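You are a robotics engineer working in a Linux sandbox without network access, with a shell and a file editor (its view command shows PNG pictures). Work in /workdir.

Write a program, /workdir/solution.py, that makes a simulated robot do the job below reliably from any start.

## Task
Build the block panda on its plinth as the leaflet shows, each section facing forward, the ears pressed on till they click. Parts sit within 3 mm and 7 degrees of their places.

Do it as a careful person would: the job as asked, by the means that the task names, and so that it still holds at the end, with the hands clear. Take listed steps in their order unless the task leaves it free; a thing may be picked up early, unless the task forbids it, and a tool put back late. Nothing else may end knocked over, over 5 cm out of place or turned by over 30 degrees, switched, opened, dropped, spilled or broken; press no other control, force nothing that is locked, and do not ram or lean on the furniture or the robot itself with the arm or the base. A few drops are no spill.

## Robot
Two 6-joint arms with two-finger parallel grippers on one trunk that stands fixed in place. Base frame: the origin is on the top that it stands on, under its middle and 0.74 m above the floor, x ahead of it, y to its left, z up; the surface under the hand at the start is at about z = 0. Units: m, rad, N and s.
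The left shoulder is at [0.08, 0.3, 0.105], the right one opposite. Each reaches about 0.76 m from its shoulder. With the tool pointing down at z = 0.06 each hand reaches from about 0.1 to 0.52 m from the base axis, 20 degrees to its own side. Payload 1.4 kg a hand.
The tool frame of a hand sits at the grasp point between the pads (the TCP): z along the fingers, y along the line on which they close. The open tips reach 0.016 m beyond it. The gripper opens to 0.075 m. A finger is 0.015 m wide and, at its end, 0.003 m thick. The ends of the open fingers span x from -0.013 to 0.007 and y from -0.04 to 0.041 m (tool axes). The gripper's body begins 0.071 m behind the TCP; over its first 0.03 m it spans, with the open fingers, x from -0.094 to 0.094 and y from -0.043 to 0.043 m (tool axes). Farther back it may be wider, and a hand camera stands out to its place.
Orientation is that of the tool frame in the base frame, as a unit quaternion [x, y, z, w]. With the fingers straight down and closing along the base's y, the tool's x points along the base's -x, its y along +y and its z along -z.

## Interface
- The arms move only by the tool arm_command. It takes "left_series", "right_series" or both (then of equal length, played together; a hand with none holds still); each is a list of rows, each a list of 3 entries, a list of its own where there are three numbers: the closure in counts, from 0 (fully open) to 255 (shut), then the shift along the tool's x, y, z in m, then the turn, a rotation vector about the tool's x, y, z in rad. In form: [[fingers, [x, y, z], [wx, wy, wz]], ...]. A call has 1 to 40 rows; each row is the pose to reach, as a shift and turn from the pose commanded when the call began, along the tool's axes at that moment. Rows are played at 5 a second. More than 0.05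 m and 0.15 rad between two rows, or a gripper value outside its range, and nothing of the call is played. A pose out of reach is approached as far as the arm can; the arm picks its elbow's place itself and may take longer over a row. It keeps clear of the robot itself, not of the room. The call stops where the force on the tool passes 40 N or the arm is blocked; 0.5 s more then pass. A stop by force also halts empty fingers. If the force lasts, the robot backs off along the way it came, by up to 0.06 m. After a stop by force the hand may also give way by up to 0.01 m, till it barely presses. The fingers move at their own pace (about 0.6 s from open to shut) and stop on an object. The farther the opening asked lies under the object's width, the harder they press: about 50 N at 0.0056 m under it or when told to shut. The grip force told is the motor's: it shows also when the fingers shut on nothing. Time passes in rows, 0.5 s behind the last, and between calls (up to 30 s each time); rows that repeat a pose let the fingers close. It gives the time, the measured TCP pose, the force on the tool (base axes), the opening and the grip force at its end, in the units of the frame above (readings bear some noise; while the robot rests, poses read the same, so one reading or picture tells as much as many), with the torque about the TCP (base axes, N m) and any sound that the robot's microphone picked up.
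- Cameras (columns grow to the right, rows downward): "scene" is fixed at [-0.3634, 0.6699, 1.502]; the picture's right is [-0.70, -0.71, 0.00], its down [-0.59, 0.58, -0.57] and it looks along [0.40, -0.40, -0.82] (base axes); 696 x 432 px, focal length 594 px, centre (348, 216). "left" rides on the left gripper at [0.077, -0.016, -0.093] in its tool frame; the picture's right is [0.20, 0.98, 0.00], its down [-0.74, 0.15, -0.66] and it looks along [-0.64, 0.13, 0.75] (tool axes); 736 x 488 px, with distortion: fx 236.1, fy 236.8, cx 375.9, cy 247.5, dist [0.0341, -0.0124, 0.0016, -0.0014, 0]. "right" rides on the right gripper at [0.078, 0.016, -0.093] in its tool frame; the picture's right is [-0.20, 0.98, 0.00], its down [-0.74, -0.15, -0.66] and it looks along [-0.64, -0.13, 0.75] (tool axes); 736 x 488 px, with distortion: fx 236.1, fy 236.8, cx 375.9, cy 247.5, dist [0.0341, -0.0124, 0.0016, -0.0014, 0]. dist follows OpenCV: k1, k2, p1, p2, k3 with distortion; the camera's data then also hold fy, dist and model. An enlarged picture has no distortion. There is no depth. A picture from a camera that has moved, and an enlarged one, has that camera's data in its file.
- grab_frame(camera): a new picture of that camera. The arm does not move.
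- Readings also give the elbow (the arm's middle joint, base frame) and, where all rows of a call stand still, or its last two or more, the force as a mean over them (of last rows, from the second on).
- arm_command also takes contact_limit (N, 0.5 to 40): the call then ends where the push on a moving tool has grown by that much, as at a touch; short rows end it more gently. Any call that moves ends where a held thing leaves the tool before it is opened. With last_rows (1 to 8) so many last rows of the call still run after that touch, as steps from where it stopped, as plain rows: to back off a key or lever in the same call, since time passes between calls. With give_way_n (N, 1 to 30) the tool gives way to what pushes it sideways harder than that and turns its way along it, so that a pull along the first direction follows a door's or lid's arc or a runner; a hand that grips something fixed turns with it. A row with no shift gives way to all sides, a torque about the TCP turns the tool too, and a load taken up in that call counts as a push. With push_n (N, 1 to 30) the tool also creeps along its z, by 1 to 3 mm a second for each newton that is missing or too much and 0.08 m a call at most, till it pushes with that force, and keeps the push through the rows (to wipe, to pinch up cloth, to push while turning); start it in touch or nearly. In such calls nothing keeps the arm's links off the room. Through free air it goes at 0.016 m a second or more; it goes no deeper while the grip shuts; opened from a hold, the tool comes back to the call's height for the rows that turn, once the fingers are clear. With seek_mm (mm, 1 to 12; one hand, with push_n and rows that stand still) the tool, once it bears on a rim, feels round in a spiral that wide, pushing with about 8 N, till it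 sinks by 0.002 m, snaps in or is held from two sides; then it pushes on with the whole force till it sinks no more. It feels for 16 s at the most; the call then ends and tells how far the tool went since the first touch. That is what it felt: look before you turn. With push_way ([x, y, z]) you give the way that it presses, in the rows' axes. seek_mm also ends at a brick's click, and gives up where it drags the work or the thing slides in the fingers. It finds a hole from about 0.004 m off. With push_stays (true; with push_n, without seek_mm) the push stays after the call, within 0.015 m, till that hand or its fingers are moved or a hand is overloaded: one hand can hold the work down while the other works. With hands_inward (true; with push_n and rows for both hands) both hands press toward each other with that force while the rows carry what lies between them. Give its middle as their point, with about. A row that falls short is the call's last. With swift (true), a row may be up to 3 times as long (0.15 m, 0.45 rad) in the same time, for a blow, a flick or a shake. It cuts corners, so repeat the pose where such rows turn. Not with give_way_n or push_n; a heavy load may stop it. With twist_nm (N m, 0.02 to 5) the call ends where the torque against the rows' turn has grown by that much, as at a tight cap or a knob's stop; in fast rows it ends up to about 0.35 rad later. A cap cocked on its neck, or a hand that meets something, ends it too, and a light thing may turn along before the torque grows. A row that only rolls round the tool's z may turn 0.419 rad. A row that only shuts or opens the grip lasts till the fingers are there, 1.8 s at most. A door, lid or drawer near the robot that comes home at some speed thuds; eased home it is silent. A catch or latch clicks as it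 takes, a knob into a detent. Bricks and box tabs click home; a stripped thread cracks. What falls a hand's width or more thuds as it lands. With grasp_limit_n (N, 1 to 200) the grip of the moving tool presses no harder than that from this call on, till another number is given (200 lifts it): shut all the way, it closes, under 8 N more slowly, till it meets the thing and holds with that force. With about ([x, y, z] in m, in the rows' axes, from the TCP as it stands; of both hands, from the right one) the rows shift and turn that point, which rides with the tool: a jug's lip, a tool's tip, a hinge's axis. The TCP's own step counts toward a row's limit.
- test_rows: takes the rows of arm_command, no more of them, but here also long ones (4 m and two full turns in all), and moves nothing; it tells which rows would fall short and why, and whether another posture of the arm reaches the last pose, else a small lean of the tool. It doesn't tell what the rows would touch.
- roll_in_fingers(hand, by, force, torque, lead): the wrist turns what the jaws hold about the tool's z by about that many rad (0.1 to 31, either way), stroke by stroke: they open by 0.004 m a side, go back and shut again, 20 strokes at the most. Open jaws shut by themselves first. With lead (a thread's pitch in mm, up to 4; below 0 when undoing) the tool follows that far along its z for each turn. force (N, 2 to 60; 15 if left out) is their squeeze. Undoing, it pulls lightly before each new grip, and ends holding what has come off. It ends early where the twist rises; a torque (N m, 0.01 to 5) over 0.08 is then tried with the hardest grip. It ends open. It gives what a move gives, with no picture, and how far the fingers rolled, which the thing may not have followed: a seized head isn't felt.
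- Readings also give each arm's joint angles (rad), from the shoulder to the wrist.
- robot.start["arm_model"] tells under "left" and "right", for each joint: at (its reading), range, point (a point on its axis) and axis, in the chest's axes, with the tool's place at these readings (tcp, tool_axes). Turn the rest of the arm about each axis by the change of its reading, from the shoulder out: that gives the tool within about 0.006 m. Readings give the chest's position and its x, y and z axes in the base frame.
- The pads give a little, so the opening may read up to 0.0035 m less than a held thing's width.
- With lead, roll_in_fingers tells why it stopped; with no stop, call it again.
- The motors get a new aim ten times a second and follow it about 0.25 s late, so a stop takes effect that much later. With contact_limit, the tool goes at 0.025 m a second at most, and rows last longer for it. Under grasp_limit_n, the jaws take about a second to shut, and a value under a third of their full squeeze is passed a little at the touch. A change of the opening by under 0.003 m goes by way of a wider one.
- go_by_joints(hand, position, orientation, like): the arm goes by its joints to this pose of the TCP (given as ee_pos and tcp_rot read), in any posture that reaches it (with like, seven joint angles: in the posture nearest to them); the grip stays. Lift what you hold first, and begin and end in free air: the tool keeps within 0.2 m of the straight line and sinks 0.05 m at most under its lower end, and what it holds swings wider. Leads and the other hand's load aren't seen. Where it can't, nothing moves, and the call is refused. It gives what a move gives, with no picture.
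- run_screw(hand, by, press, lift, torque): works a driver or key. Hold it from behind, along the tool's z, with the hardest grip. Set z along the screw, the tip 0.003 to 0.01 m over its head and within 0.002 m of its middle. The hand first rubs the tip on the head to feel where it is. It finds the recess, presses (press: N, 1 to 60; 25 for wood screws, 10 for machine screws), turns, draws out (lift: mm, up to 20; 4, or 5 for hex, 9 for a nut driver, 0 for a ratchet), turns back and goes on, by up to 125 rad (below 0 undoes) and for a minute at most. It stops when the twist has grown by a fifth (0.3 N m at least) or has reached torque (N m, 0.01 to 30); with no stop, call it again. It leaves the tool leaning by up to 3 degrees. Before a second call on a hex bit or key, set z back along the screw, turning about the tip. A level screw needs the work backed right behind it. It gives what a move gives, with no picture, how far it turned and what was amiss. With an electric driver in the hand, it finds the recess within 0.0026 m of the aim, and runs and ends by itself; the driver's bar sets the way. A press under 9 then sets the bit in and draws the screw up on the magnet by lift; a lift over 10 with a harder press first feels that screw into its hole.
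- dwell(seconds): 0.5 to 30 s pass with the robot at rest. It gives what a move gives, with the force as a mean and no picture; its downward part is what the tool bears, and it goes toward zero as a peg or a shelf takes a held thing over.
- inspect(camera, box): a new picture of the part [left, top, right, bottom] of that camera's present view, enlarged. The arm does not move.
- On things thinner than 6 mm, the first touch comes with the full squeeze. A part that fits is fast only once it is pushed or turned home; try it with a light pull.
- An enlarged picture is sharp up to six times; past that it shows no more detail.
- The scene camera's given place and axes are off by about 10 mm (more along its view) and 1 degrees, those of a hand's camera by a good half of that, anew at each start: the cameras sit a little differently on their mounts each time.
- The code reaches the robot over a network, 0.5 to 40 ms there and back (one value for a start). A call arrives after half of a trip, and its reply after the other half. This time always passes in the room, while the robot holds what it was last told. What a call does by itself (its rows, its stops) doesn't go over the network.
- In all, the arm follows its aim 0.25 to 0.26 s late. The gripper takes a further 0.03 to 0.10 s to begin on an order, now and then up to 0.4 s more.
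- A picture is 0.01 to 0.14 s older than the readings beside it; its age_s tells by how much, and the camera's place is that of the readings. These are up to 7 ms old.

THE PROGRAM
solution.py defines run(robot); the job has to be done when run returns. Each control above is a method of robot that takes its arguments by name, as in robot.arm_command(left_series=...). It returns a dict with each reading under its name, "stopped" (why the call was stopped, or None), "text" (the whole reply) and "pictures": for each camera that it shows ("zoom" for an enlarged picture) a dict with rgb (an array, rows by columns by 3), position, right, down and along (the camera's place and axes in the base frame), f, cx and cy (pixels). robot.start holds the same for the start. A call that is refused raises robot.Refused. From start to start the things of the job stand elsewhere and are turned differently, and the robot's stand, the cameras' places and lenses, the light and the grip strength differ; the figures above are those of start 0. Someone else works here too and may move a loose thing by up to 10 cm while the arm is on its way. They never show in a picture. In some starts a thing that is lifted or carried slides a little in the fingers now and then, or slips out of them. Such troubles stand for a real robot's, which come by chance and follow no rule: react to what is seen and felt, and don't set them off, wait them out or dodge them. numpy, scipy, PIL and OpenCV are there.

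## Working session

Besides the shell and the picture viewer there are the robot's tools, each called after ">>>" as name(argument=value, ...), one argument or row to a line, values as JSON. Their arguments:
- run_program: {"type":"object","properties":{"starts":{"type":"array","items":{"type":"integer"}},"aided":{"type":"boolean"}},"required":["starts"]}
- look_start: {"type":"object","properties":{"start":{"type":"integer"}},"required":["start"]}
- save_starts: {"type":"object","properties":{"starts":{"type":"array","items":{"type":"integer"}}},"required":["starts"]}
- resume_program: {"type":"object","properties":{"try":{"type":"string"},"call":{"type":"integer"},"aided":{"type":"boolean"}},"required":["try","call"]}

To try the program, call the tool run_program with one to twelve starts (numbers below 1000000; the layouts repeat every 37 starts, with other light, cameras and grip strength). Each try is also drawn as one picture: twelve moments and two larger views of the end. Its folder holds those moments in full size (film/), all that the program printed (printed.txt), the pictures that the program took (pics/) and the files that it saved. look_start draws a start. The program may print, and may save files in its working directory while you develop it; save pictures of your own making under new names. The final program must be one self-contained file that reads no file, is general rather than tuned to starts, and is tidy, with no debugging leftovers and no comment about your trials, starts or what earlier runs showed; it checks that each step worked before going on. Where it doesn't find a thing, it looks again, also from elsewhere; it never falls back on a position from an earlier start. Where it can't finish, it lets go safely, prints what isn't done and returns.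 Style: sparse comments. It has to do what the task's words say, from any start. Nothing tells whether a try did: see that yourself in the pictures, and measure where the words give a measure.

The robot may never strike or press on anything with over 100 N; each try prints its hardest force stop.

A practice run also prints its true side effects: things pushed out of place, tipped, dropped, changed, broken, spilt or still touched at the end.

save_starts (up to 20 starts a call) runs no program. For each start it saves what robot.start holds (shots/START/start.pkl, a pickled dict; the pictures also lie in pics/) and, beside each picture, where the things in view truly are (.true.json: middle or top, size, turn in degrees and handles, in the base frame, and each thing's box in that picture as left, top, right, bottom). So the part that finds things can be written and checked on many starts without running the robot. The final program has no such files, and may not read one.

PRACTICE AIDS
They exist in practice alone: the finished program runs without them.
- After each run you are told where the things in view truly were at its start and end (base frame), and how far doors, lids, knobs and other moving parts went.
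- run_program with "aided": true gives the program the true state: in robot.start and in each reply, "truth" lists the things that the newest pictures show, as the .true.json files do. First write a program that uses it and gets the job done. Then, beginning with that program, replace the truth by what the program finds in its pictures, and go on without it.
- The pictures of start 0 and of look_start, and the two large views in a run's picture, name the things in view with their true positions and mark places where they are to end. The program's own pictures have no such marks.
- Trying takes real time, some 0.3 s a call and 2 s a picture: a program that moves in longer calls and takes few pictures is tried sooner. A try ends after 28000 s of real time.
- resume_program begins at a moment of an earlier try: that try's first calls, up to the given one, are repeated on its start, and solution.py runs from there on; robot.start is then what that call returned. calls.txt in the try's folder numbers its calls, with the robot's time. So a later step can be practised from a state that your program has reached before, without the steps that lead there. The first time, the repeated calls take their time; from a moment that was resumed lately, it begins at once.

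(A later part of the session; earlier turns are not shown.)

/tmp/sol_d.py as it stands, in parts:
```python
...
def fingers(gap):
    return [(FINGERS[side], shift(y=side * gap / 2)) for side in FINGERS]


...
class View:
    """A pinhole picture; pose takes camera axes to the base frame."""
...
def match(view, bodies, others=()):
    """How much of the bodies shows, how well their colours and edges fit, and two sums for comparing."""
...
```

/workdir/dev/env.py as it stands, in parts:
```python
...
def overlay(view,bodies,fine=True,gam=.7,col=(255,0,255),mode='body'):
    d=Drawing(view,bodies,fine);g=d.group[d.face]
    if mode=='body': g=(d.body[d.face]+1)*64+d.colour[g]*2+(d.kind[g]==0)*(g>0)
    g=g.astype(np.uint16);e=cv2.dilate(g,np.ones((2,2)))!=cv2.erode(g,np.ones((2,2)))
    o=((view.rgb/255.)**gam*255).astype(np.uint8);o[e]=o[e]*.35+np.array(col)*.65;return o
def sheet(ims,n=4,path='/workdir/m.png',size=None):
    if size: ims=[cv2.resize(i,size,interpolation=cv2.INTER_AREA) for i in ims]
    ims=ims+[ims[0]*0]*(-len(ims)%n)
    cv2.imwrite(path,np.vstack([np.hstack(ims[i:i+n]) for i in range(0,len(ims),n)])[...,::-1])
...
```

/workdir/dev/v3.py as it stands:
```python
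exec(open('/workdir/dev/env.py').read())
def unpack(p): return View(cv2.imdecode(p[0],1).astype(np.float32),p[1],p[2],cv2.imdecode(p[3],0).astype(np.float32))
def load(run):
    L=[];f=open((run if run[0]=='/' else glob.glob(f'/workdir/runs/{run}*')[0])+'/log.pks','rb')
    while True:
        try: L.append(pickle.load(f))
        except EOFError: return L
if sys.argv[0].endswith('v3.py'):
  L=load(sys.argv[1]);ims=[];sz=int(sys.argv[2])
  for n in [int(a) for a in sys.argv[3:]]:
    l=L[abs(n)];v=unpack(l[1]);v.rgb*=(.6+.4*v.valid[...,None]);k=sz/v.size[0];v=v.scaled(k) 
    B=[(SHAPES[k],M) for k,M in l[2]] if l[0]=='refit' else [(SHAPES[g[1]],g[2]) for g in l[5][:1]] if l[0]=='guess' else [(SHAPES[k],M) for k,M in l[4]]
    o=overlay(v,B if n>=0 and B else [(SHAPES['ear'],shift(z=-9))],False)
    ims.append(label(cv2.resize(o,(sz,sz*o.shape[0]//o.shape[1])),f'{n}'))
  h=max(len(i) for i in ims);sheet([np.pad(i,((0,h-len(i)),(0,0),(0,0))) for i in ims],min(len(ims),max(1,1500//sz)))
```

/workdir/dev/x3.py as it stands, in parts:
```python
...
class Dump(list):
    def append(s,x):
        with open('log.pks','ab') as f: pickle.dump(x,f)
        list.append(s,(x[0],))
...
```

>>> run_program(
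  starts=[112,114,115,116,118,123],
)

```text
start 112: the program ran to its end; ended at 859 s after 425 calls; force stops 0; side effects: none; picture: runs/034_start112/film.png
truly, at the start (base frame, m): weighted plinth middle [0.396, -0.127, 0.023], turned 9.0 degrees; hip section middle [0.312, 0.35, 0.017], turned -146.0 degrees; belly section middle [0.44, -0.27, 0.029], turned -90.0 degrees; panda arm middle [0.354, 0.074, 0.036], turned 101.0 degrees; panda leg middle [0.228, -0.03, 0.023], turned -10.0 degrees; panda foot middle [0.084, 0.092, 0.012], turned 13.0 degrees; panda arm middle [0.244, -0.451, 0.036], turned -46.0 degrees; panda leg middle [0.237, -0.116, 0.023], turned -28.0 degrees; panda foot middle [0.288, -0.246, 0.021], turned 150.0 degrees; shoulder section middle [0.395, 0.225, 0.026], turned 87.0 degrees; panda scarf middle [0.125, -0.195, 0.014], turned 63.0 degrees; snout section middle [0.471, 0.047, 0.026], turned -89.0 degrees; eye section middle [0.433, -0.384, 0.026], turned -100.0 degrees; head top middle [0.251, -0.359, 0.023], turned 112.0 degrees; panda ear middle [0.149, 0.023, 0.012], turned 155.0 degrees; panda ear middle [0.164, -0.088, 0.012], turned 141.0 degrees
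truly, at the end (base frame, m): weighted plinth middle [0.396, -0.127, 0.023], turned 8.0 degrees; hip section middle [0.392, -0.091, 0.042], turned -171.0 degrees; belly section middle [0.393, -0.094, 0.069], turned 8.0 degrees; panda arm middle [0.446, -0.091, 0.053], turned 8.0 degrees; panda leg middle [0.422, -0.145, 0.04], turned 8.0 degrees; panda foot middle [0.379, -0.167, 0.057], turned 8.0 degrees; panda arm middle [0.338, -0.106, 0.053], turned 8.0 degrees; panda leg middle [0.377, -0.152, 0.04], turned 9.0 degrees; panda foot middle [0.424, -0.16, 0.057], turned 8.0 degrees; shoulder section middle [0.392, -0.09, 0.096], turned 8.0 degrees; panda scarf middle [0.393, -0.094, 0.117], turned 8.0 degrees; snout section middle [0.394, -0.097, 0.138], turned 9.0 degrees; eye section middle [0.393, -0.093, 0.162], turned 9.0 degrees; head top middle [0.393, -0.093, 0.183], turned 8.0 degrees; panda ear middle [0.361, -0.093, 0.2], turned 8.0 degrees; panda ear middle [0.424, -0.084, 0.2], turned 9.0 degrees
n 16 max err [16.4  9.4  2.5  0.5  0.3  1.7] bad []
survey views 17 real 261
audit 0.0 0.5 0.9 0.7 0.3 0.2 0.7 0.8 1.2 1.4 2.0 2.4 2.9 3.3 3.4 3.4
audit 0.0 0.5 0.6 0.3 0.2 0.1 0.5 0.6 0.9 1.1 1.7 2.0 2.1 1.4 1.3 1.5
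The panda is built.
real 1695 calls 425

start 114: the program ran to its end; ended at 845 s after 517 calls; force stops 0; side effects: none; picture: runs/034_start114/film.png
truly, at the start (base frame, m): weighted plinth middle [0.397, 0.202, 0.022], turned -3.0 degrees; belly section middle [0.378, 0.072, 0.029], turned 20.0 degrees; panda arm middle [0.345, 0.415, 0.036], turned -90.0 degrees; panda leg middle [0.39, 0.341, 0.023], turned -117.0 degrees; panda foot middle [0.154, 0.301, 0.012], turned -177.0 degrees; panda arm middle [0.384, -0.212, 0.027], turned 79.0 degrees; panda leg middle [0.093, 0.02, 0.014], turned 31.0 degrees; panda foot middle [0.354, -0.007, 0.021], turned 66.0 degrees; shoulder section middle [0.384, 0.526, 0.026], turned 114.0 degrees; panda scarf middle [0.226, 0.152, 0.023], turned -94.0 degrees; eye section middle [0.417, -0.103, 0.026], turned -90.0 degrees; head top middle [0.345, -0.11, 0.023], turned -90.0 degrees; panda ear middle [0.305, 0.46, 0.021], turned -102.0 degrees; panda ear middle [0.149, 0.209, 0.012], turned -106.0 degrees; green project board middle [0.345, 0.205, 0.007], turned -90.0 degrees; panda leaflet middle [0.628, 0.215, 0.133], turned -90.0 degrees
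truly, at the end (base frame, m): weighted plinth middle [0.397, 0.202, 0.022], turned -3.0 degrees; hip section middle [0.4, 0.238, 0.042], turned -3.0 degrees; belly section middle [0.399, 0.234, 0.069], turned -3.0 degrees; panda arm middle [0.344, 0.233, 0.052], turned -4.0 degrees; panda leg middle [0.373, 0.181, 0.039], turned -3.0 degrees; panda foot middle [0.418, 0.162, 0.055], turned -4.0 degrees; panda arm middle [0.454, 0.227, 0.052], turned -4.0 degrees; panda leg middle [0.419, 0.178, 0.039], turned -4.0 degrees; panda foot middle [0.373, 0.165, 0.055], turned -4.0 degrees; shoulder section middle [0.399, 0.237, 0.096], turned 177.0 degrees; panda scarf middle [0.398, 0.233, 0.117], turned -2.0 degrees; snout section middle [0.398, 0.228, 0.138], turned -2.0 degrees; eye section middle [0.398, 0.232, 0.162], turned -3.0 degrees; head top middle [0.398, 0.232, 0.183], turned -2.0 degrees; panda ear middle [0.367, 0.238, 0.199], turned 176.0 degrees; panda ear middle [0.431, 0.235, 0.199], turned 177.0 degrees
n 16 max err [13.4  3.9  1.5  0.5  0.6  0.7] bad [('foot', 'ear', [0.15, 0.3, 0.01], [-4.0, 95.0, 1.0, -1.0, 0.0, -71.0])]
survey views 17 real 281
Step 5: a part has been moved.
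Step 9: the shoulder is not where it was.
audit 0.0 0.1 0.3 0.2 0.2 0.5 0.3 0.9 0.8 0.8 1.0 0.5 0.1 0.4 1.4 0.8
The panda is built.
real 1687 calls 517

start 115: the program ran to its end; ended at 886 s after 457 calls; force stops 0; side effects: none; picture: runs/034_start115/film.png
truly, at the start (base frame, m): weighted plinth middle [0.365, -0.045, 0.022], turned -90.0 degrees; hip section middle [0.264, 0.141, 0.026], turned -178.0 degrees; belly section middle [0.453, -0.209, 0.029], turned 125.0 degrees; panda arm middle [0.142, -0.002, 0.027], turned -130.0 degrees; panda leg middle [0.408, 0.106, 0.023], turned -21.0 degrees; panda foot middle [0.402, 0.188, 0.021], turned 69.0 degrees; panda arm middle [0.631, -0.313, 0.027], turned 60.0 degrees; panda leg middle [0.325, -0.269, 0.023], turned -64.0 degrees; panda foot middle [0.168, -0.269, 0.012], turned 107.0 degrees; shoulder section middle [0.411, 0.263, 0.026], turned -157.0 degrees; panda scarf middle [0.245, -0.36, 0.023], turned -90.0 degrees; snout section middle [0.284, 0.253, 0.026], turned -94.0 degrees; eye section middle [0.443, -0.332, 0.026], turned -13.0 degrees; head top middle [0.345, -0.36, 0.023], turned -90.0 degrees; panda ear middle [0.234, -0.016, 0.021], turned 39.0 degrees; panda ear middle [0.115, -0.15, 0.012], turned 89.0 degrees
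truly, at the end (base frame, m): weighted plinth middle [0.365, -0.045, 0.022], turned -90.0 degrees; hip section middle [0.401, -0.045, 0.042], turned 90.0 degrees; belly section middle [0.398, -0.046, 0.069], turned -90.0 degrees; panda arm middle [0.393, 0.009, 0.052], turned -90.0 degrees; panda leg middle [0.342, -0.068, 0.039], turned -90.0 degrees; panda foot middle [0.327, -0.021, 0.055], turned -90.0 degrees; panda arm middle [0.393, -0.1, 0.052], turned -90.0 degrees; panda leg middle [0.343, -0.022, 0.039], turned -90.0 degrees; panda foot middle [0.327, -0.068, 0.055], turned -90.0 degrees; shoulder section middle [0.401, -0.045, 0.096], turned 90.0 degrees; panda scarf middle [0.397, -0.045, 0.117], turned -91.0 degrees; snout section middle [0.393, -0.046, 0.138], turned -91.0 degrees; eye section middle [0.397, -0.046, 0.162], turned -91.0 degrees; head top middle [0.397, -0.046, 0.183], turned -91.0 degrees; panda ear middle [0.401, -0.014, 0.199], turned 90.0 degrees; panda ear middle [0.4, -0.078, 0.199], turned 89.0 degrees
n 16 max err [4.2 4.1 4.2 0.5 0.7 0.6] bad []
survey views 22 real 337
Step 2: the belly has slipped out of the fingers.
Step 6: a part has been moved.
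Step 10: the scarf has slipped out of the fingers.
audit 0.0 0.2 0.4 0.1 0.4 0.4 0.3 0.9 0.3 0.3 0.6 0.8 0.6 1.1 0.5 2.0
audit 0.0 0.3 0.5 0.4 0.4 0.5 0.2 1.1 0.4 0.5 0.5 0.8 1.3 1.1 1.2 1.4
The panda is built.
real 1645 calls 457

start 116: the program ran to its end; ended at 1056 s after 1257 calls; force stops 2, the hardest at 41 N; side effects: none; picture: runs/034_start116/film.png
truly, at the start (base frame, m): weighted plinth middle [0.365, -0.095, 0.022], turned -90.0 degrees; hip section middle [0.392, 0.109, 0.026], turned 77.0 degrees; belly section middle [0.231, -0.115, 0.029], turned -48.0 degrees; panda arm middle [0.095, 0.18, 0.027], turned -98.0 degrees; panda leg middle [0.315, 0.051, 0.023], turned 59.0 degrees; panda arm middle [0.471, -0.24, 0.036], turned -90.0 degrees; panda leg middle [0.402, -0.253, 0.023], turned -52.0 degrees; panda foot middle [0.596, -0.33, 0.012], turned -4.0 degrees; shoulder section middle [0.453, 0.195, 0.026], turned -90.0 degrees; panda scarf middle [0.264, -0.258, 0.023], turned 102.0 degrees; snout section middle [0.281, 0.198, 0.026], turned -110.0 degrees; eye section middle [0.466, -0.37, 0.026], turned 94.0 degrees; head top middle [0.27, -0.418, 0.023], turned -5.0 degrees; panda ear middle [0.526, 0.255, 0.012], turned -114.0 degrees; panda ear middle [0.133, -0.122, 0.012], turned -33.0 degrees; green project board middle [0.345, -0.095, 0.007], turned -90.0 degrees
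truly, at the end (base frame, m): weighted plinth middle [0.365, -0.095, 0.022], turned -90.0 degrees; hip section middle [0.402, -0.094, 0.042], turned 90.0 degrees; belly section middle [0.398, -0.095, 0.069], turned -90.0 degrees; panda arm middle [0.393, -0.15, 0.052], turned -90.0 degrees; panda leg middle [0.343, -0.119, 0.039], turned -90.0 degrees; panda foot middle [0.327, -0.072, 0.055], turned -90.0 degrees; panda arm middle [0.393, -0.041, 0.052], turned -90.0 degrees; panda leg middle [0.343, -0.072, 0.039], turned -90.0 degrees; panda foot middle [0.327, -0.119, 0.055], turned -90.0 degrees; shoulder section middle [0.402, -0.095, 0.096], turned -90.0 degrees; panda scarf middle [0.398, -0.094, 0.117], turned -90.0 degrees; snout section middle [0.395, -0.094, 0.138], turned -90.0 degrees; eye section middle [0.398, -0.093, 0.162], turned -90.0 degrees; head top middle [0.399, -0.093, 0.183], turned -90.0 degrees; panda ear middle [0.403, -0.125, 0.199], turned 91.0 degrees; panda ear middle [0.403, -0.061, 0.199], turned -90.0 degrees
n 16 max err [12.2 16.9  1.2  1.   0.5  2.8] bad [('ear', 'ear', [0.54, 0.24, 0.01], [12.0, -17.0, -0.0, -0.0, 0.0, -2.0]), ('foot', 'ear', [0.6, 0.18, 0.01], [70.0, -70.0, -0.0, -0.0, 0.0, -9.0])]
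survey views 34 real 413
Step 4: the fingers do not get round the arm.
Step 4: the fingers do not get round the arm.
Step 4: the fingers do not get round the arm.
Step 4: the fingers do not get round the arm.
Step 4: the fingers do not get round the arm.
Step 4: the left arm was stopped on its way.
audit 0.0 0.4 0.6 0.4 0.1 0.4 0.4 0.9 0.9 0.5 0.6 1.1 1.4 1.7 1.8 1.6
The panda is built.
real 2036 calls 1257

start 118: the program ran to its end; ended at 19 s after 14 calls; force stops 0; side effects: none; picture: runs/034_start118/film.png
truly, at the start (base frame, m): weighted plinth middle [0.32, 0.226, 0.022], turned 87.0 degrees; hip section middle [0.088, 0.477, 0.017], turned -72.0 degrees; belly section middle [0.422, 0.065, 0.029], turned -136.0 degrees; panda arm middle [0.315, 0.38, 0.036], turned -90.0 degrees; panda leg middle [0.402, 0.4, 0.023], turned -100.0 degrees; panda foot middle [0.21, 0.429, 0.021], turned 121.0 degrees; panda arm middle [0.455, 0.168, 0.036], turned -94.0 degrees; panda leg middle [0.328, 0.001, 0.023], turned -56.0 degrees; panda foot middle [0.439, 0.262, 0.021], turned 87.0 degrees; shoulder section middle [0.449, 0.53, 0.026], turned 89.0 degrees; panda scarf middle [0.232, -0.121, 0.023], turned -62.0 degrees; snout section middle [0.356, 0.528, 0.026], turned -37.0 degrees; eye section middle [0.448, -0.094, 0.026], turned 138.0 degrees; head top middle [0.345, -0.11, 0.023], turned -90.0 degrees; panda ear middle [0.558, 0.458, 0.012], turned 156.0 degrees; panda ear middle [0.123, 0.088, 0.012], turned 39.0 degrees
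truly, at the end (base frame, m): weighted plinth middle [0.32, 0.226, 0.022], turned 87.0 degrees; hip section middle [0.088, 0.477, 0.017], turned -72.0 degrees; belly section middle [0.422, 0.065, 0.029], turned -136.0 degrees; panda arm middle [0.315, 0.38, 0.036], turned -90.0 degrees; panda leg middle [0.402, 0.4, 0.023], turned -100.0 degrees; panda foot middle [0.21, 0.429, 0.021], turned 121.0 degrees; panda arm middle [0.455, 0.168, 0.036], turned -94.0 degrees; panda leg middle [0.328, 0.001, 0.023], turned -56.0 degrees; panda foot middle [0.439, 0.262, 0.021], turned 87.0 degrees; shoulder section middle [0.449, 0.53, 0.026], turned 89.0 degrees; panda scarf middle [0.232, -0.121, 0.023], turned -62.0 degrees; snout section middle [0.356, 0.528, 0.026], turned -37.0 degrees; eye section middle [0.448, -0.094, 0.026], turned 138.0 degrees; head top middle [0.345, -0.11, 0.023], turned -90.0 degrees; panda ear middle [0.558, 0.458, 0.012], turned 156.0 degrees; panda ear middle [0.123, 0.088, 0.012], turned 39.0 degrees
Not done, because the plinth is not to be seen. Not put on: hip, belly, arm, arm, leg, leg, foot, foot, shoulder, scarf, snout, eyes, head, ear, ear.
real 32 calls 14

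start 123: the program ran to its end; ended at 829 s after 443 calls; force stops 0; side effects: none; picture: runs/034_start123/film.png
truly, at the start (base frame, m): weighted plinth middle [0.323, 0.138, 0.022], turned -90.0 degrees; hip section middle [0.23, 0.362, 0.026], turned -97.0 degrees; belly section middle [0.396, -0.038, 0.029], turned -90.0 degrees; panda arm middle [0.367, 0.286, 0.036], turned 25.0 degrees; panda leg middle [0.186, 0.091, 0.023], turned -172.0 degrees; panda foot middle [0.298, 0.297, 0.021], turned -173.0 degrees; panda arm middle [0.324, -0.012, 0.036], turned -180.0 degrees; panda leg middle [0.206, -0.061, 0.023], turned -90.0 degrees; panda foot middle [0.438, 0.208, 0.021], turned 52.0 degrees; shoulder section middle [0.427, 0.438, 0.026], turned -97.0 degrees; panda scarf middle [0.173, -0.21, 0.023], turned -72.0 degrees; snout section middle [-0.002, 0.5, 0.017], turned -136.0 degrees; eye section middle [0.404, -0.136, 0.026], turned 9.0 degrees; head top middle [0.3, -0.177, 0.023], turned -90.0 degrees; panda ear middle [0.338, 0.424, 0.021], turned 60.0 degrees; panda ear middle [0.202, -0.007, 0.021], turned 141.0 degrees
truly, at the end (base frame, m): weighted plinth middle [0.323, 0.138, 0.022], turned -90.0 degrees; hip section middle [0.358, 0.137, 0.042], turned 90.0 degrees; belly section middle [0.354, 0.137, 0.069], turned -90.0 degrees; panda arm middle [0.351, 0.192, 0.052], turned -90.0 degrees; panda leg middle [0.299, 0.114, 0.039], turned -90.0 degrees; panda foot middle [0.284, 0.162, 0.055], turned -90.0 degrees; panda arm middle [0.351, 0.083, 0.052], turned -91.0 degrees; panda leg middle [0.3, 0.161, 0.039], turned -91.0 degrees; panda foot middle [0.283, 0.114, 0.055], turned -91.0 degrees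; shoulder section middle [0.358, 0.137, 0.096], turned 89.0 degrees; panda scarf middle [0.355, 0.137, 0.117], turned -91.0 degrees; snout section middle [0.351, 0.137, 0.138], turned -91.0 degrees; eye section middle [0.355, 0.137, 0.162], turned -92.0 degrees; head top middle [0.355, 0.137, 0.183], turned -90.0 degrees; panda ear middle [0.359, 0.105, 0.199], turned -90.0 degrees; panda ear middle [0.359, 0.169, 0.199], turned 88.0 degrees
n 16 max err [13.9  5.7  2.   0.8  1.   1.1] bad []
survey views 25 real 358
audit 0.0 0.2 0.6 0.3 0.7 0.4 0.2 0.6 0.6 0.6 1.2 1.5 1.9 2.0 3.2 1.0
audit 0.0 0.4 0.7 0.2 0.5 0.3 0.5 0.4 0.7 0.6 1.1 0.7 0.6 0.4 0.4 0.6
The panda is built.
real 1604 calls 443
```

```bash
cd /workdir && cut -c1-220 runs/034_start118/detail.txt; cat runs/034_start118/calls.txt; ls runs/034_start118/pics | head -30
```

```text
  play r 10  err [ 0.3  1.8 -0.6 -0.2  0.3 -0. ] F [-0.  0. -2.] gap 74.9  
travel 2.4s right [ 0.42 -0.41  0.26] [ 0.3  1.8 -0.6 -0.2  0.3 -0. ]
  play l 14  err [ 0.8 -0.3  0.7  0.1  0.3  0.1] F [ 1. -2.  1.] gap 74.9  
travel 5.3s left [0.31 0.07 0.15] [ 0.8 -0.3  0.7  0.1  0.3  0.1]
 guess 1 0.7s  [0.36 0.12] [('plinth', -63931, [0.13, 0.99, 0.41]), ('plinth', -64050, [0.13, 0.99, 0.41])]
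  play l 6  err [-0.3  2.5 -1.9 -0.1 -0.4  0.1] F [ 2. -3.  2.] gap 74.9  
travel 2.6s left [0.26 0.1  0.15] [-0.3  2.5 -1.9 -0.1 -0.4  0.1]
 guess 3 0.7s  [0.3  0.13] [('plinth', -46852, [0.22, 0.99, 0.35]), ('plinth', -47164, [0.25, 0.99, 0.33])]
  play l 9  err [ 0.1 -0.1  0.7 -0.1  0.3 -0.6] F [-2.  4. -3.] gap 74.9  
travel 2.5s left [0.3  0.05 0.17] [ 0.1 -0.1  0.7 -0.1  0.3 -0.6]
 guess 6 0.8s  [0.6  0.03] [('plinth', -82954, [0.83, 0.99, -0.15]), ('plinth', -83998, [0.91, 1.0, -0.23])]
TROUBLE the plinth is not to be seen
  play l 16  err [-4.5 -0.8  0.4  0.2  0.   0.5] F [4. 2. 4.] gap 74.9  
travel 4.5s left [0.42 0.41 0.26] [-4.5 -0.8  0.4  0.2  0.   0.5]
1 2.7 s arm_command
2 6.1 s arm_command
3 6.2 s inspect
4 6.2 s grab_frame
5 6.4 s inspect
6 9.2 s arm_command
7 9.3 s inspect
8 9.3 s grab_frame
9 9.5 s inspect
10 12.8 s arm_command
11 12.8 s inspect
12 13.1 s grab_frame
13 13.4 s inspect
14 19.0 s arm_command
000_left.json
000_left.png
000_right.json
000_right.png
000_scene.json
000_scene.png
004_zoom.json
004_zoom.png
005_left.json
005_left.png
006_zoom.json
006_zoom.png
008_zoom.json
008_zoom.png
009_left.json
009_left.png
010_zoom.json
010_zoom.png
013_zoom.json
013_zoom.png
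014_left.json
014_left.png
015_zoom.json
015_zoom.png
```

View /workdir/runs/034_start118/film.png

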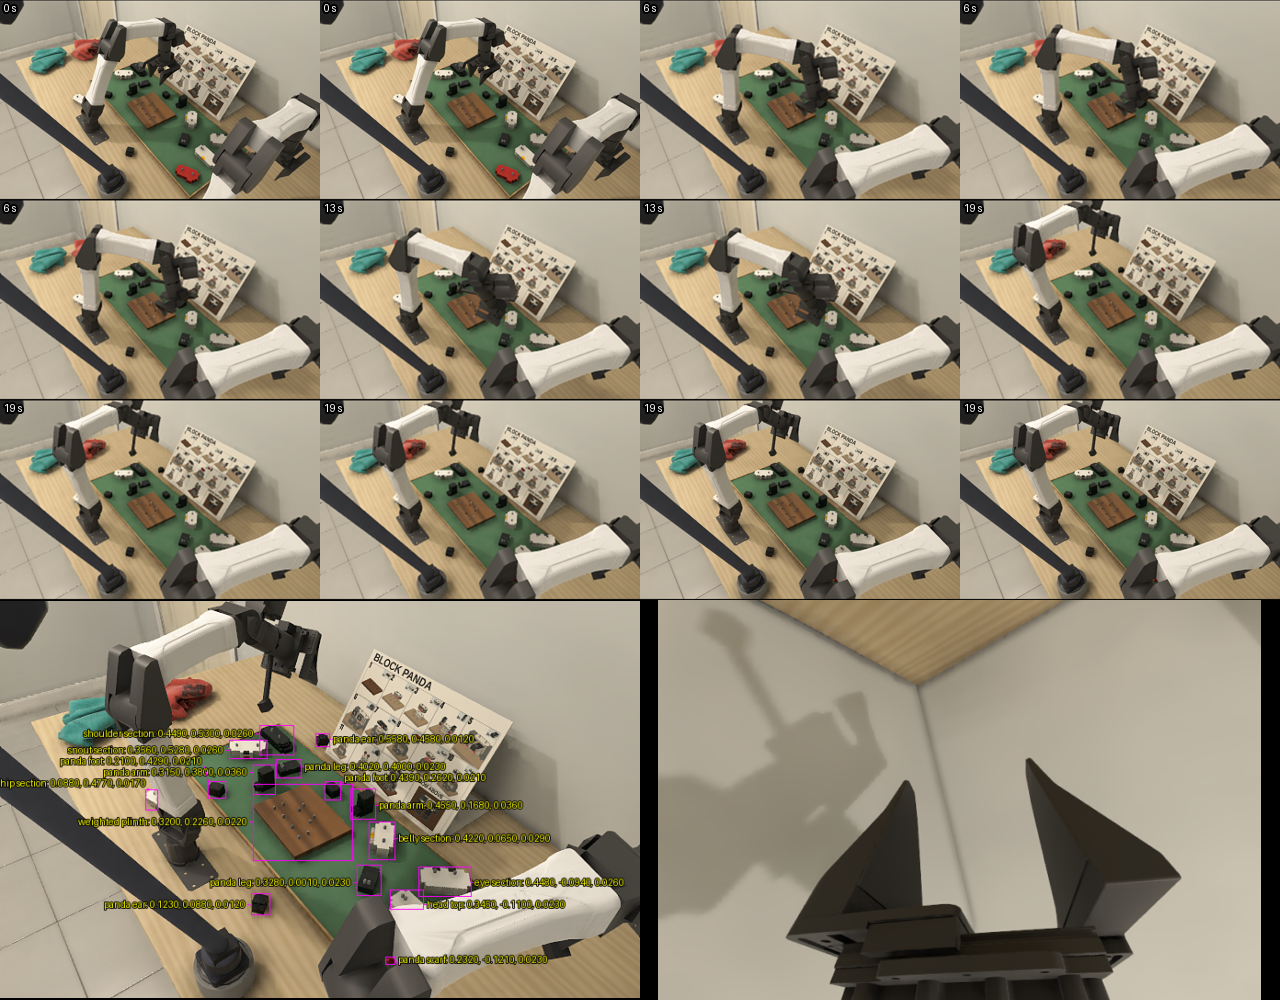

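```bash
cd /workdir && cat > dev/t26.py <<'EOF'
import sys
exec(open('/workdir/dev/v3.py').read().split("if sys.argv[0]")[0])
L=load('034_start118')
print([l[0] for l in L])
m=next(l for l in L if l[0]=='mount')
print(m[2],m[3])
views=[unpack(p) for p in m[1]]
j=json.load(open('/workdir/runs/034_start118/pics/000_left.json'));print(j)
ims=[np.uint8(v.rgb) for v in views]
v=View(np.max([v.rgb for v in views],0),views[0].K,m[2])
ims.append(overlay(v,fingers(m[3]),False))
ims+=[np.uint8(unpack(l[1]).rgb*(.5+.5*unpack(l[1]).valid[...,None])) for l in L if l[0]=='frame']
sheet(ims,3,size=(490,325))
EOF
python dev/t26.py
```

```text
['frame', 'guess', 'frame', 'guess', 'mount', 'frame', 'guess']
[[ 0.1972 -0.7356 -0.6481  0.076 ]
 [ 0.9804  0.1461  0.1325 -0.0147]
 [-0.0028 -0.6615  0.7499 -0.086 ]
 [ 0.      0.      0.      1.    ]] 0.0749
{'position': [0.3215, 0.2801, 0.2116], 'right': [-0.2046, 0.9788, -0.0035], 'down': [0.7363, 0.1563, 0.6584], 'along': [0.645, 0.1321, -0.7527], 'f': 236.1, 'cx': 375.9, 'cy': 247.5, 'fy': 236.8, 'dist': [0.0341, -0.0124, 0.0016, -0.0014, 0], 'model': 'radial', 'age_s': 0.052}
```

View /workdir/m.png

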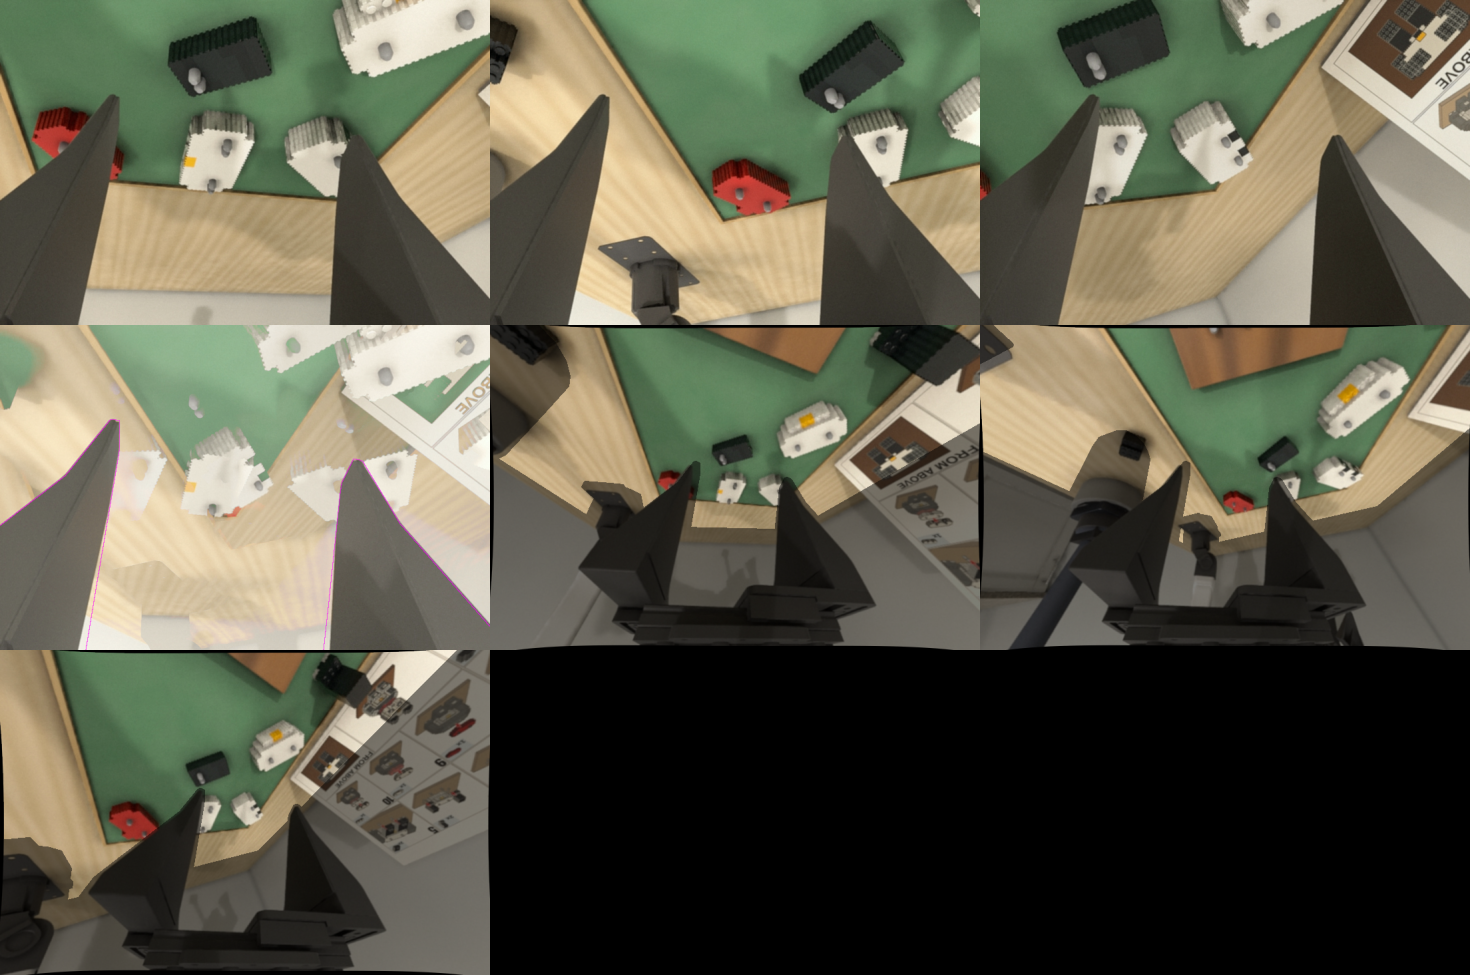

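```bash
cd /workdir && python - <<'EOF'
import glob,re,ast
import numpy as np
rows=[]
for d in sorted(glob.glob('runs/0[23]*/detail.txt')):
    r=[]
    for l in open(d):
        m=re.match(r" guess \d+ \S+ +(\[.*?\]) (\[\('plinth.*)",l)
        if m:
            g=ast.literal_eval(m[2]);r.append((m[1],g[0][2]))
    if r and (len(r)>6 or min(x[1][2] for x in r)<.2): print(d.split('/')[1],' | '.join('%s %s'%x for x in r))
    rows+=[x[1] for x in r]
a=np.array(rows);print(len(a),np.sort(a[:,2])[:40])
EOF
grep -n -E "PLAN|TROUBLE|STATE|ADMIT|FORGET" runs/034_start116/detail.txt | sed -n 20,70p | cut -c1-170
```

```text
021_start10 [0.39 0.12] [0.2, 0.98, 0.24] | [0.34 0.12] [0.21, 0.98, 0.3] | [0.37 0.12] [0.27, 1.0, 0.4] | [0.36 0.12] [0.24, 0.99, 0.37] | [0.4  0.16] [0.3, 0.99, 0.29] | [0.33 0.2 ] [0.68, 1.0, 0.32] | [0.35 0.22] [0.95, 0.99, 0.35] | [0.35 0.2 ] [0.91, 0.99, 0.37] | [0.37 0.15] [0.85, 0.98, 0.33] | [0.34 0.22] [0.88, 0.99, 0.34] | [0.36 0.21] [0.95, 0.99, 0.31]
023_start12 [0.33 0.09] [0.47, 0.99, 0.33] | [0.33 0.09] [0.47, 0.99, 0.31] | [0.3  0.12] [0.54, 0.99, 0.3] | [0.27 0.13] [0.94, 0.99, 0.32] | [0.29 0.13] [0.99, 0.99, 0.36] | [0.31 0.17] [0.99, 0.99, 0.35] | [0.31 0.15] [0.96, 0.99, 0.29] | [0.3  0.13] [0.98, 0.99, 0.34]
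023_start16 [0.39 0.13] [0.2, 0.99, 0.26] | [0.35 0.12] [0.2, 0.99, 0.37] | [0.38 0.12] [0.27, 1.0, 0.38] | [0.4  0.12] [0.29, 0.99, 0.3] | [0.34 0.13] [0.37, 0.99, 0.32] | [0.4  0.12] [0.25, 0.99, 0.29] | [0.35 0.13] [0.42, 0.99, 0.23] | [0.37 0.2 ] [0.9, 0.99, 0.32] | [0.36 0.2 ] [0.9, 0.99, 0.32] | [0.35 0.22] [0.93, 0.99, 0.32] | [0.37 0.23] [0.92, 0.99, 0.32] | [0.35 0.2 ] [0.9, 1.0, 0.33] | [0.34 0.21] [0.96, 0.99, 0.35]
023_start7 [0.6  0.03] [0.93, 0.97, -0.26] | [0.3  0.14] [0.22, 0.98, 0.32] | [0.31 0.12] [0.13, 0.98, 0.38] | [0.61 0.06] [0.81, 0.97, -0.23] | [0.33 0.14] [0.36, 0.99, 0.31] | [0.35 0.15] [0.61, 0.87, 0.28] | [0.3 0.3] [0.51, 1.0, 0.37] | [0.31 0.26] [0.94, 0.99, 0.31] | [0.32 0.19] [0.76, 0.98, 0.35] | [0.33 0.22] [0.96, 0.98, 0.35] | [0.31 0.23] [0.95, 0.99, 0.29]
024_start7 [0.6  0.02] [0.92, 0.97, -0.27] | [0.3  0.14] [0.21, 0.98, 0.32] | [0.31 0.12] [0.12, 0.98, 0.38] | [0.3  0.13] [0.19, 0.98, 0.35] | [0.31 0.21] [0.65, 0.98, 0.3] | [0.3  0.22] [0.9, 0.99, 0.26] | [0.3  0.23] [0.99, 0.99, 0.35] | [0.31 0.19] [0.91, 0.99, 0.34] | [0.31 0.22] [0.86, 0.96, 0.32] | [0.33 0.23] [0.93, 0.98, 0.34]
028_start50 [0.53 0.12] [0.82, 0.96, -0.06] | [0.52 0.07] [0.16, 0.96, 0.15] | [0.52 0.1 ] [0.9, 0.96, -0.08] | [0.32 0.23] [0.6, 0.99, 0.31] | [0.25 0.2 ] [0.96, 0.99, 0.27] | [0.26 0.2 ] [0.98, 0.98, 0.3] | [0.26 0.18] [0.99, 0.99, 0.36] | [0.29 0.25] [0.94, 0.99, 0.31] | [0.32 0.25] [0.95, 0.99, 0.34]
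032_start91 [0.35 0.02] [0.99, 0.98, 0.3] | [ 0.36 -0.03] [0.92, 0.99, 0.29] | [ 0.37 -0.02] [0.93, 0.99, 0.26] | [ 0.36 -0.05] [0.77, 0.98, 0.18] | [ 0.36 -0.04] [0.93, 0.99, 0.29] | [ 0.38 -0.09] [0.95, 0.99, 0.35]
034_start118 [0.36 0.12] [0.13, 0.99, 0.41] | [0.3  0.13] [0.22, 0.99, 0.35] | [0.6  0.03] [0.83, 0.99, -0.15]
034_start123 [0.34 0.1 ] [0.46, 0.99, 0.34] | [0.28 0.07] [0.98, 0.99, 0.27] | [0.3  0.14] [0.91, 0.99, 0.3] | [0.31 0.14] [0.93, 0.99, 0.29] | [0.33 0.16] [0.83, 1.0, 0.33] | [0.3  0.14] [0.99, 0.99, 0.38] | [0.31 0.13] [0.92, 1.0, 0.36]
324 [-0.27 -0.26 -0.23 -0.15 -0.08 -0.06  0.15  0.18  0.2   0.2   0.22  0.22
  0.22  0.22  0.22  0.22  0.23  0.23  0.23  0.23  0.23  0.23  0.23  0.23
  0.24  0.24  0.24  0.24  0.24  0.24  0.25  0.25  0.25  0.25  0.26  0.26
  0.26  0.26  0.26  0.26]
160:ADMIT foot [0.595 0.185 0.011] 638 
162:STATE call 116 built 1 t 235 235
163:PLAN 0.1s ('hip', 'right', True, 0, 40, 'tilt', 30, 30)
194:STATE call 135 built 2 t 277 277
195:PLAN 0.1s ('belly', 'right', True, 0, 48, 'tilt', 18, 18)
228:STATE call 155 built 3 t 312 312
281:PLAN 18.0s ('arm', 'right', True, 0, 32, 'tilt', 0, 0)
324:STATE call 231 built 4 t 377 377
370:PLAN 13.8s ('arm', 'right', True, 0, 32, 'tilt', 36, 35)
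377:TROUBLE the fingers do not get round the arm
382:STATE call 286 built 4 t 395 395
455:PLAN 18.4s ('arm', 'right', True, 0, 32, 'tilt', 30, 29)
462:TROUBLE the fingers do not get round the arm
467:STATE call 368 built 4 t 411 411
614:PLAN 45.5s ('arm', 'left', False, 0, 24, 'tilt', -37, -36)
623:TROUBLE the fingers do not get round the arm
628:STATE call 525 built 4 t 437 437
795:PLAN 68.7s ('arm', 'right', False, 0, 24, 'tilt', -1, 0)
804:TROUBLE the fingers do not get round the arm
809:STATE call 702 built 4 t 465 465
887:PLAN 21.6s ('arm', 'right', True, 0, 32, 'tilt', 30, 30)
894:TROUBLE the fingers do not get round the arm
899:STATE call 789 built 4 t 483 483
1052:PLAN 47.4s ('arm', 'left', False, 0, 24, 'tilt', 5, 6)
1067:TROUBLE the left arm was stopped on its way
1082:STATE call 964 built 4 t 526 526
1084:PLAN 1.6s ('arm', 'right', True, 0, 32, 'tilt', 18, 18)
1116:STATE call 985 built 5 t 565 565
1117:PLAN 0.2s ('leg', 'right', True, 0, 32, 'tilt', 17, 17)
1146:STATE call 1003 built 6 t 592 592
1147:PLAN 0.1s ('leg', 'right', True, 0, 32, 'tilt', 12, 12)
1176:STATE call 1021 built 7 t 624 624
1177:PLAN 0.1s ('foot', 'left', True, 0, 32, 'tilt', 36, 36)
1216:STATE call 1044 built 8 t 663 663
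1217:PLAN 2.5s ('foot', 'right', False, 2, 26, 'tilt', 30, 30)
1239:STATE call 1061 built 8 t 694 694
1240:PLAN 0.1s ('foot', 'right', True, 0, 32, 'tilt', 12, 12)
1268:STATE call 1078 built 9 t 719 719
1269:PLAN 0.1s ('shoulder', 'left', True, 0, 40, 'tilt', 41, 42)
1299:STATE call 1096 built 10 t 755 755
1300:PLAN 0.1s ('scarf', 'right', True, 0, 40, 'tilt', 18, 18)
1332:STATE call 1117 built 11 t 797 797
1333:PLAN 0.2s ('snout', 'right', True, 0, 56, 'tilt', 30, 30)
1367:STATE call 1137 built 12 t 833 833
1368:PLAN 0.1s ('eyes', 'right', True, 0, 48, 'tilt', 30, 30)
1408:STATE call 1163 built 13 t 883 883
1411:PLAN 2.5s ('head', 'right', False, 0, 48, 'tilt', 6, 6)
1429:STATE call 1180 built 13 t 908 908
1430:PLAN 0.0s ('head', 'right', True, 0, 48, 'tilt', 36, 36)
1458:STATE call 1198 built 14 t 940 940
1459:PLAN 0.1s ('ear', 'right', True, 0, 24, 'tilt', 42, 42)
```

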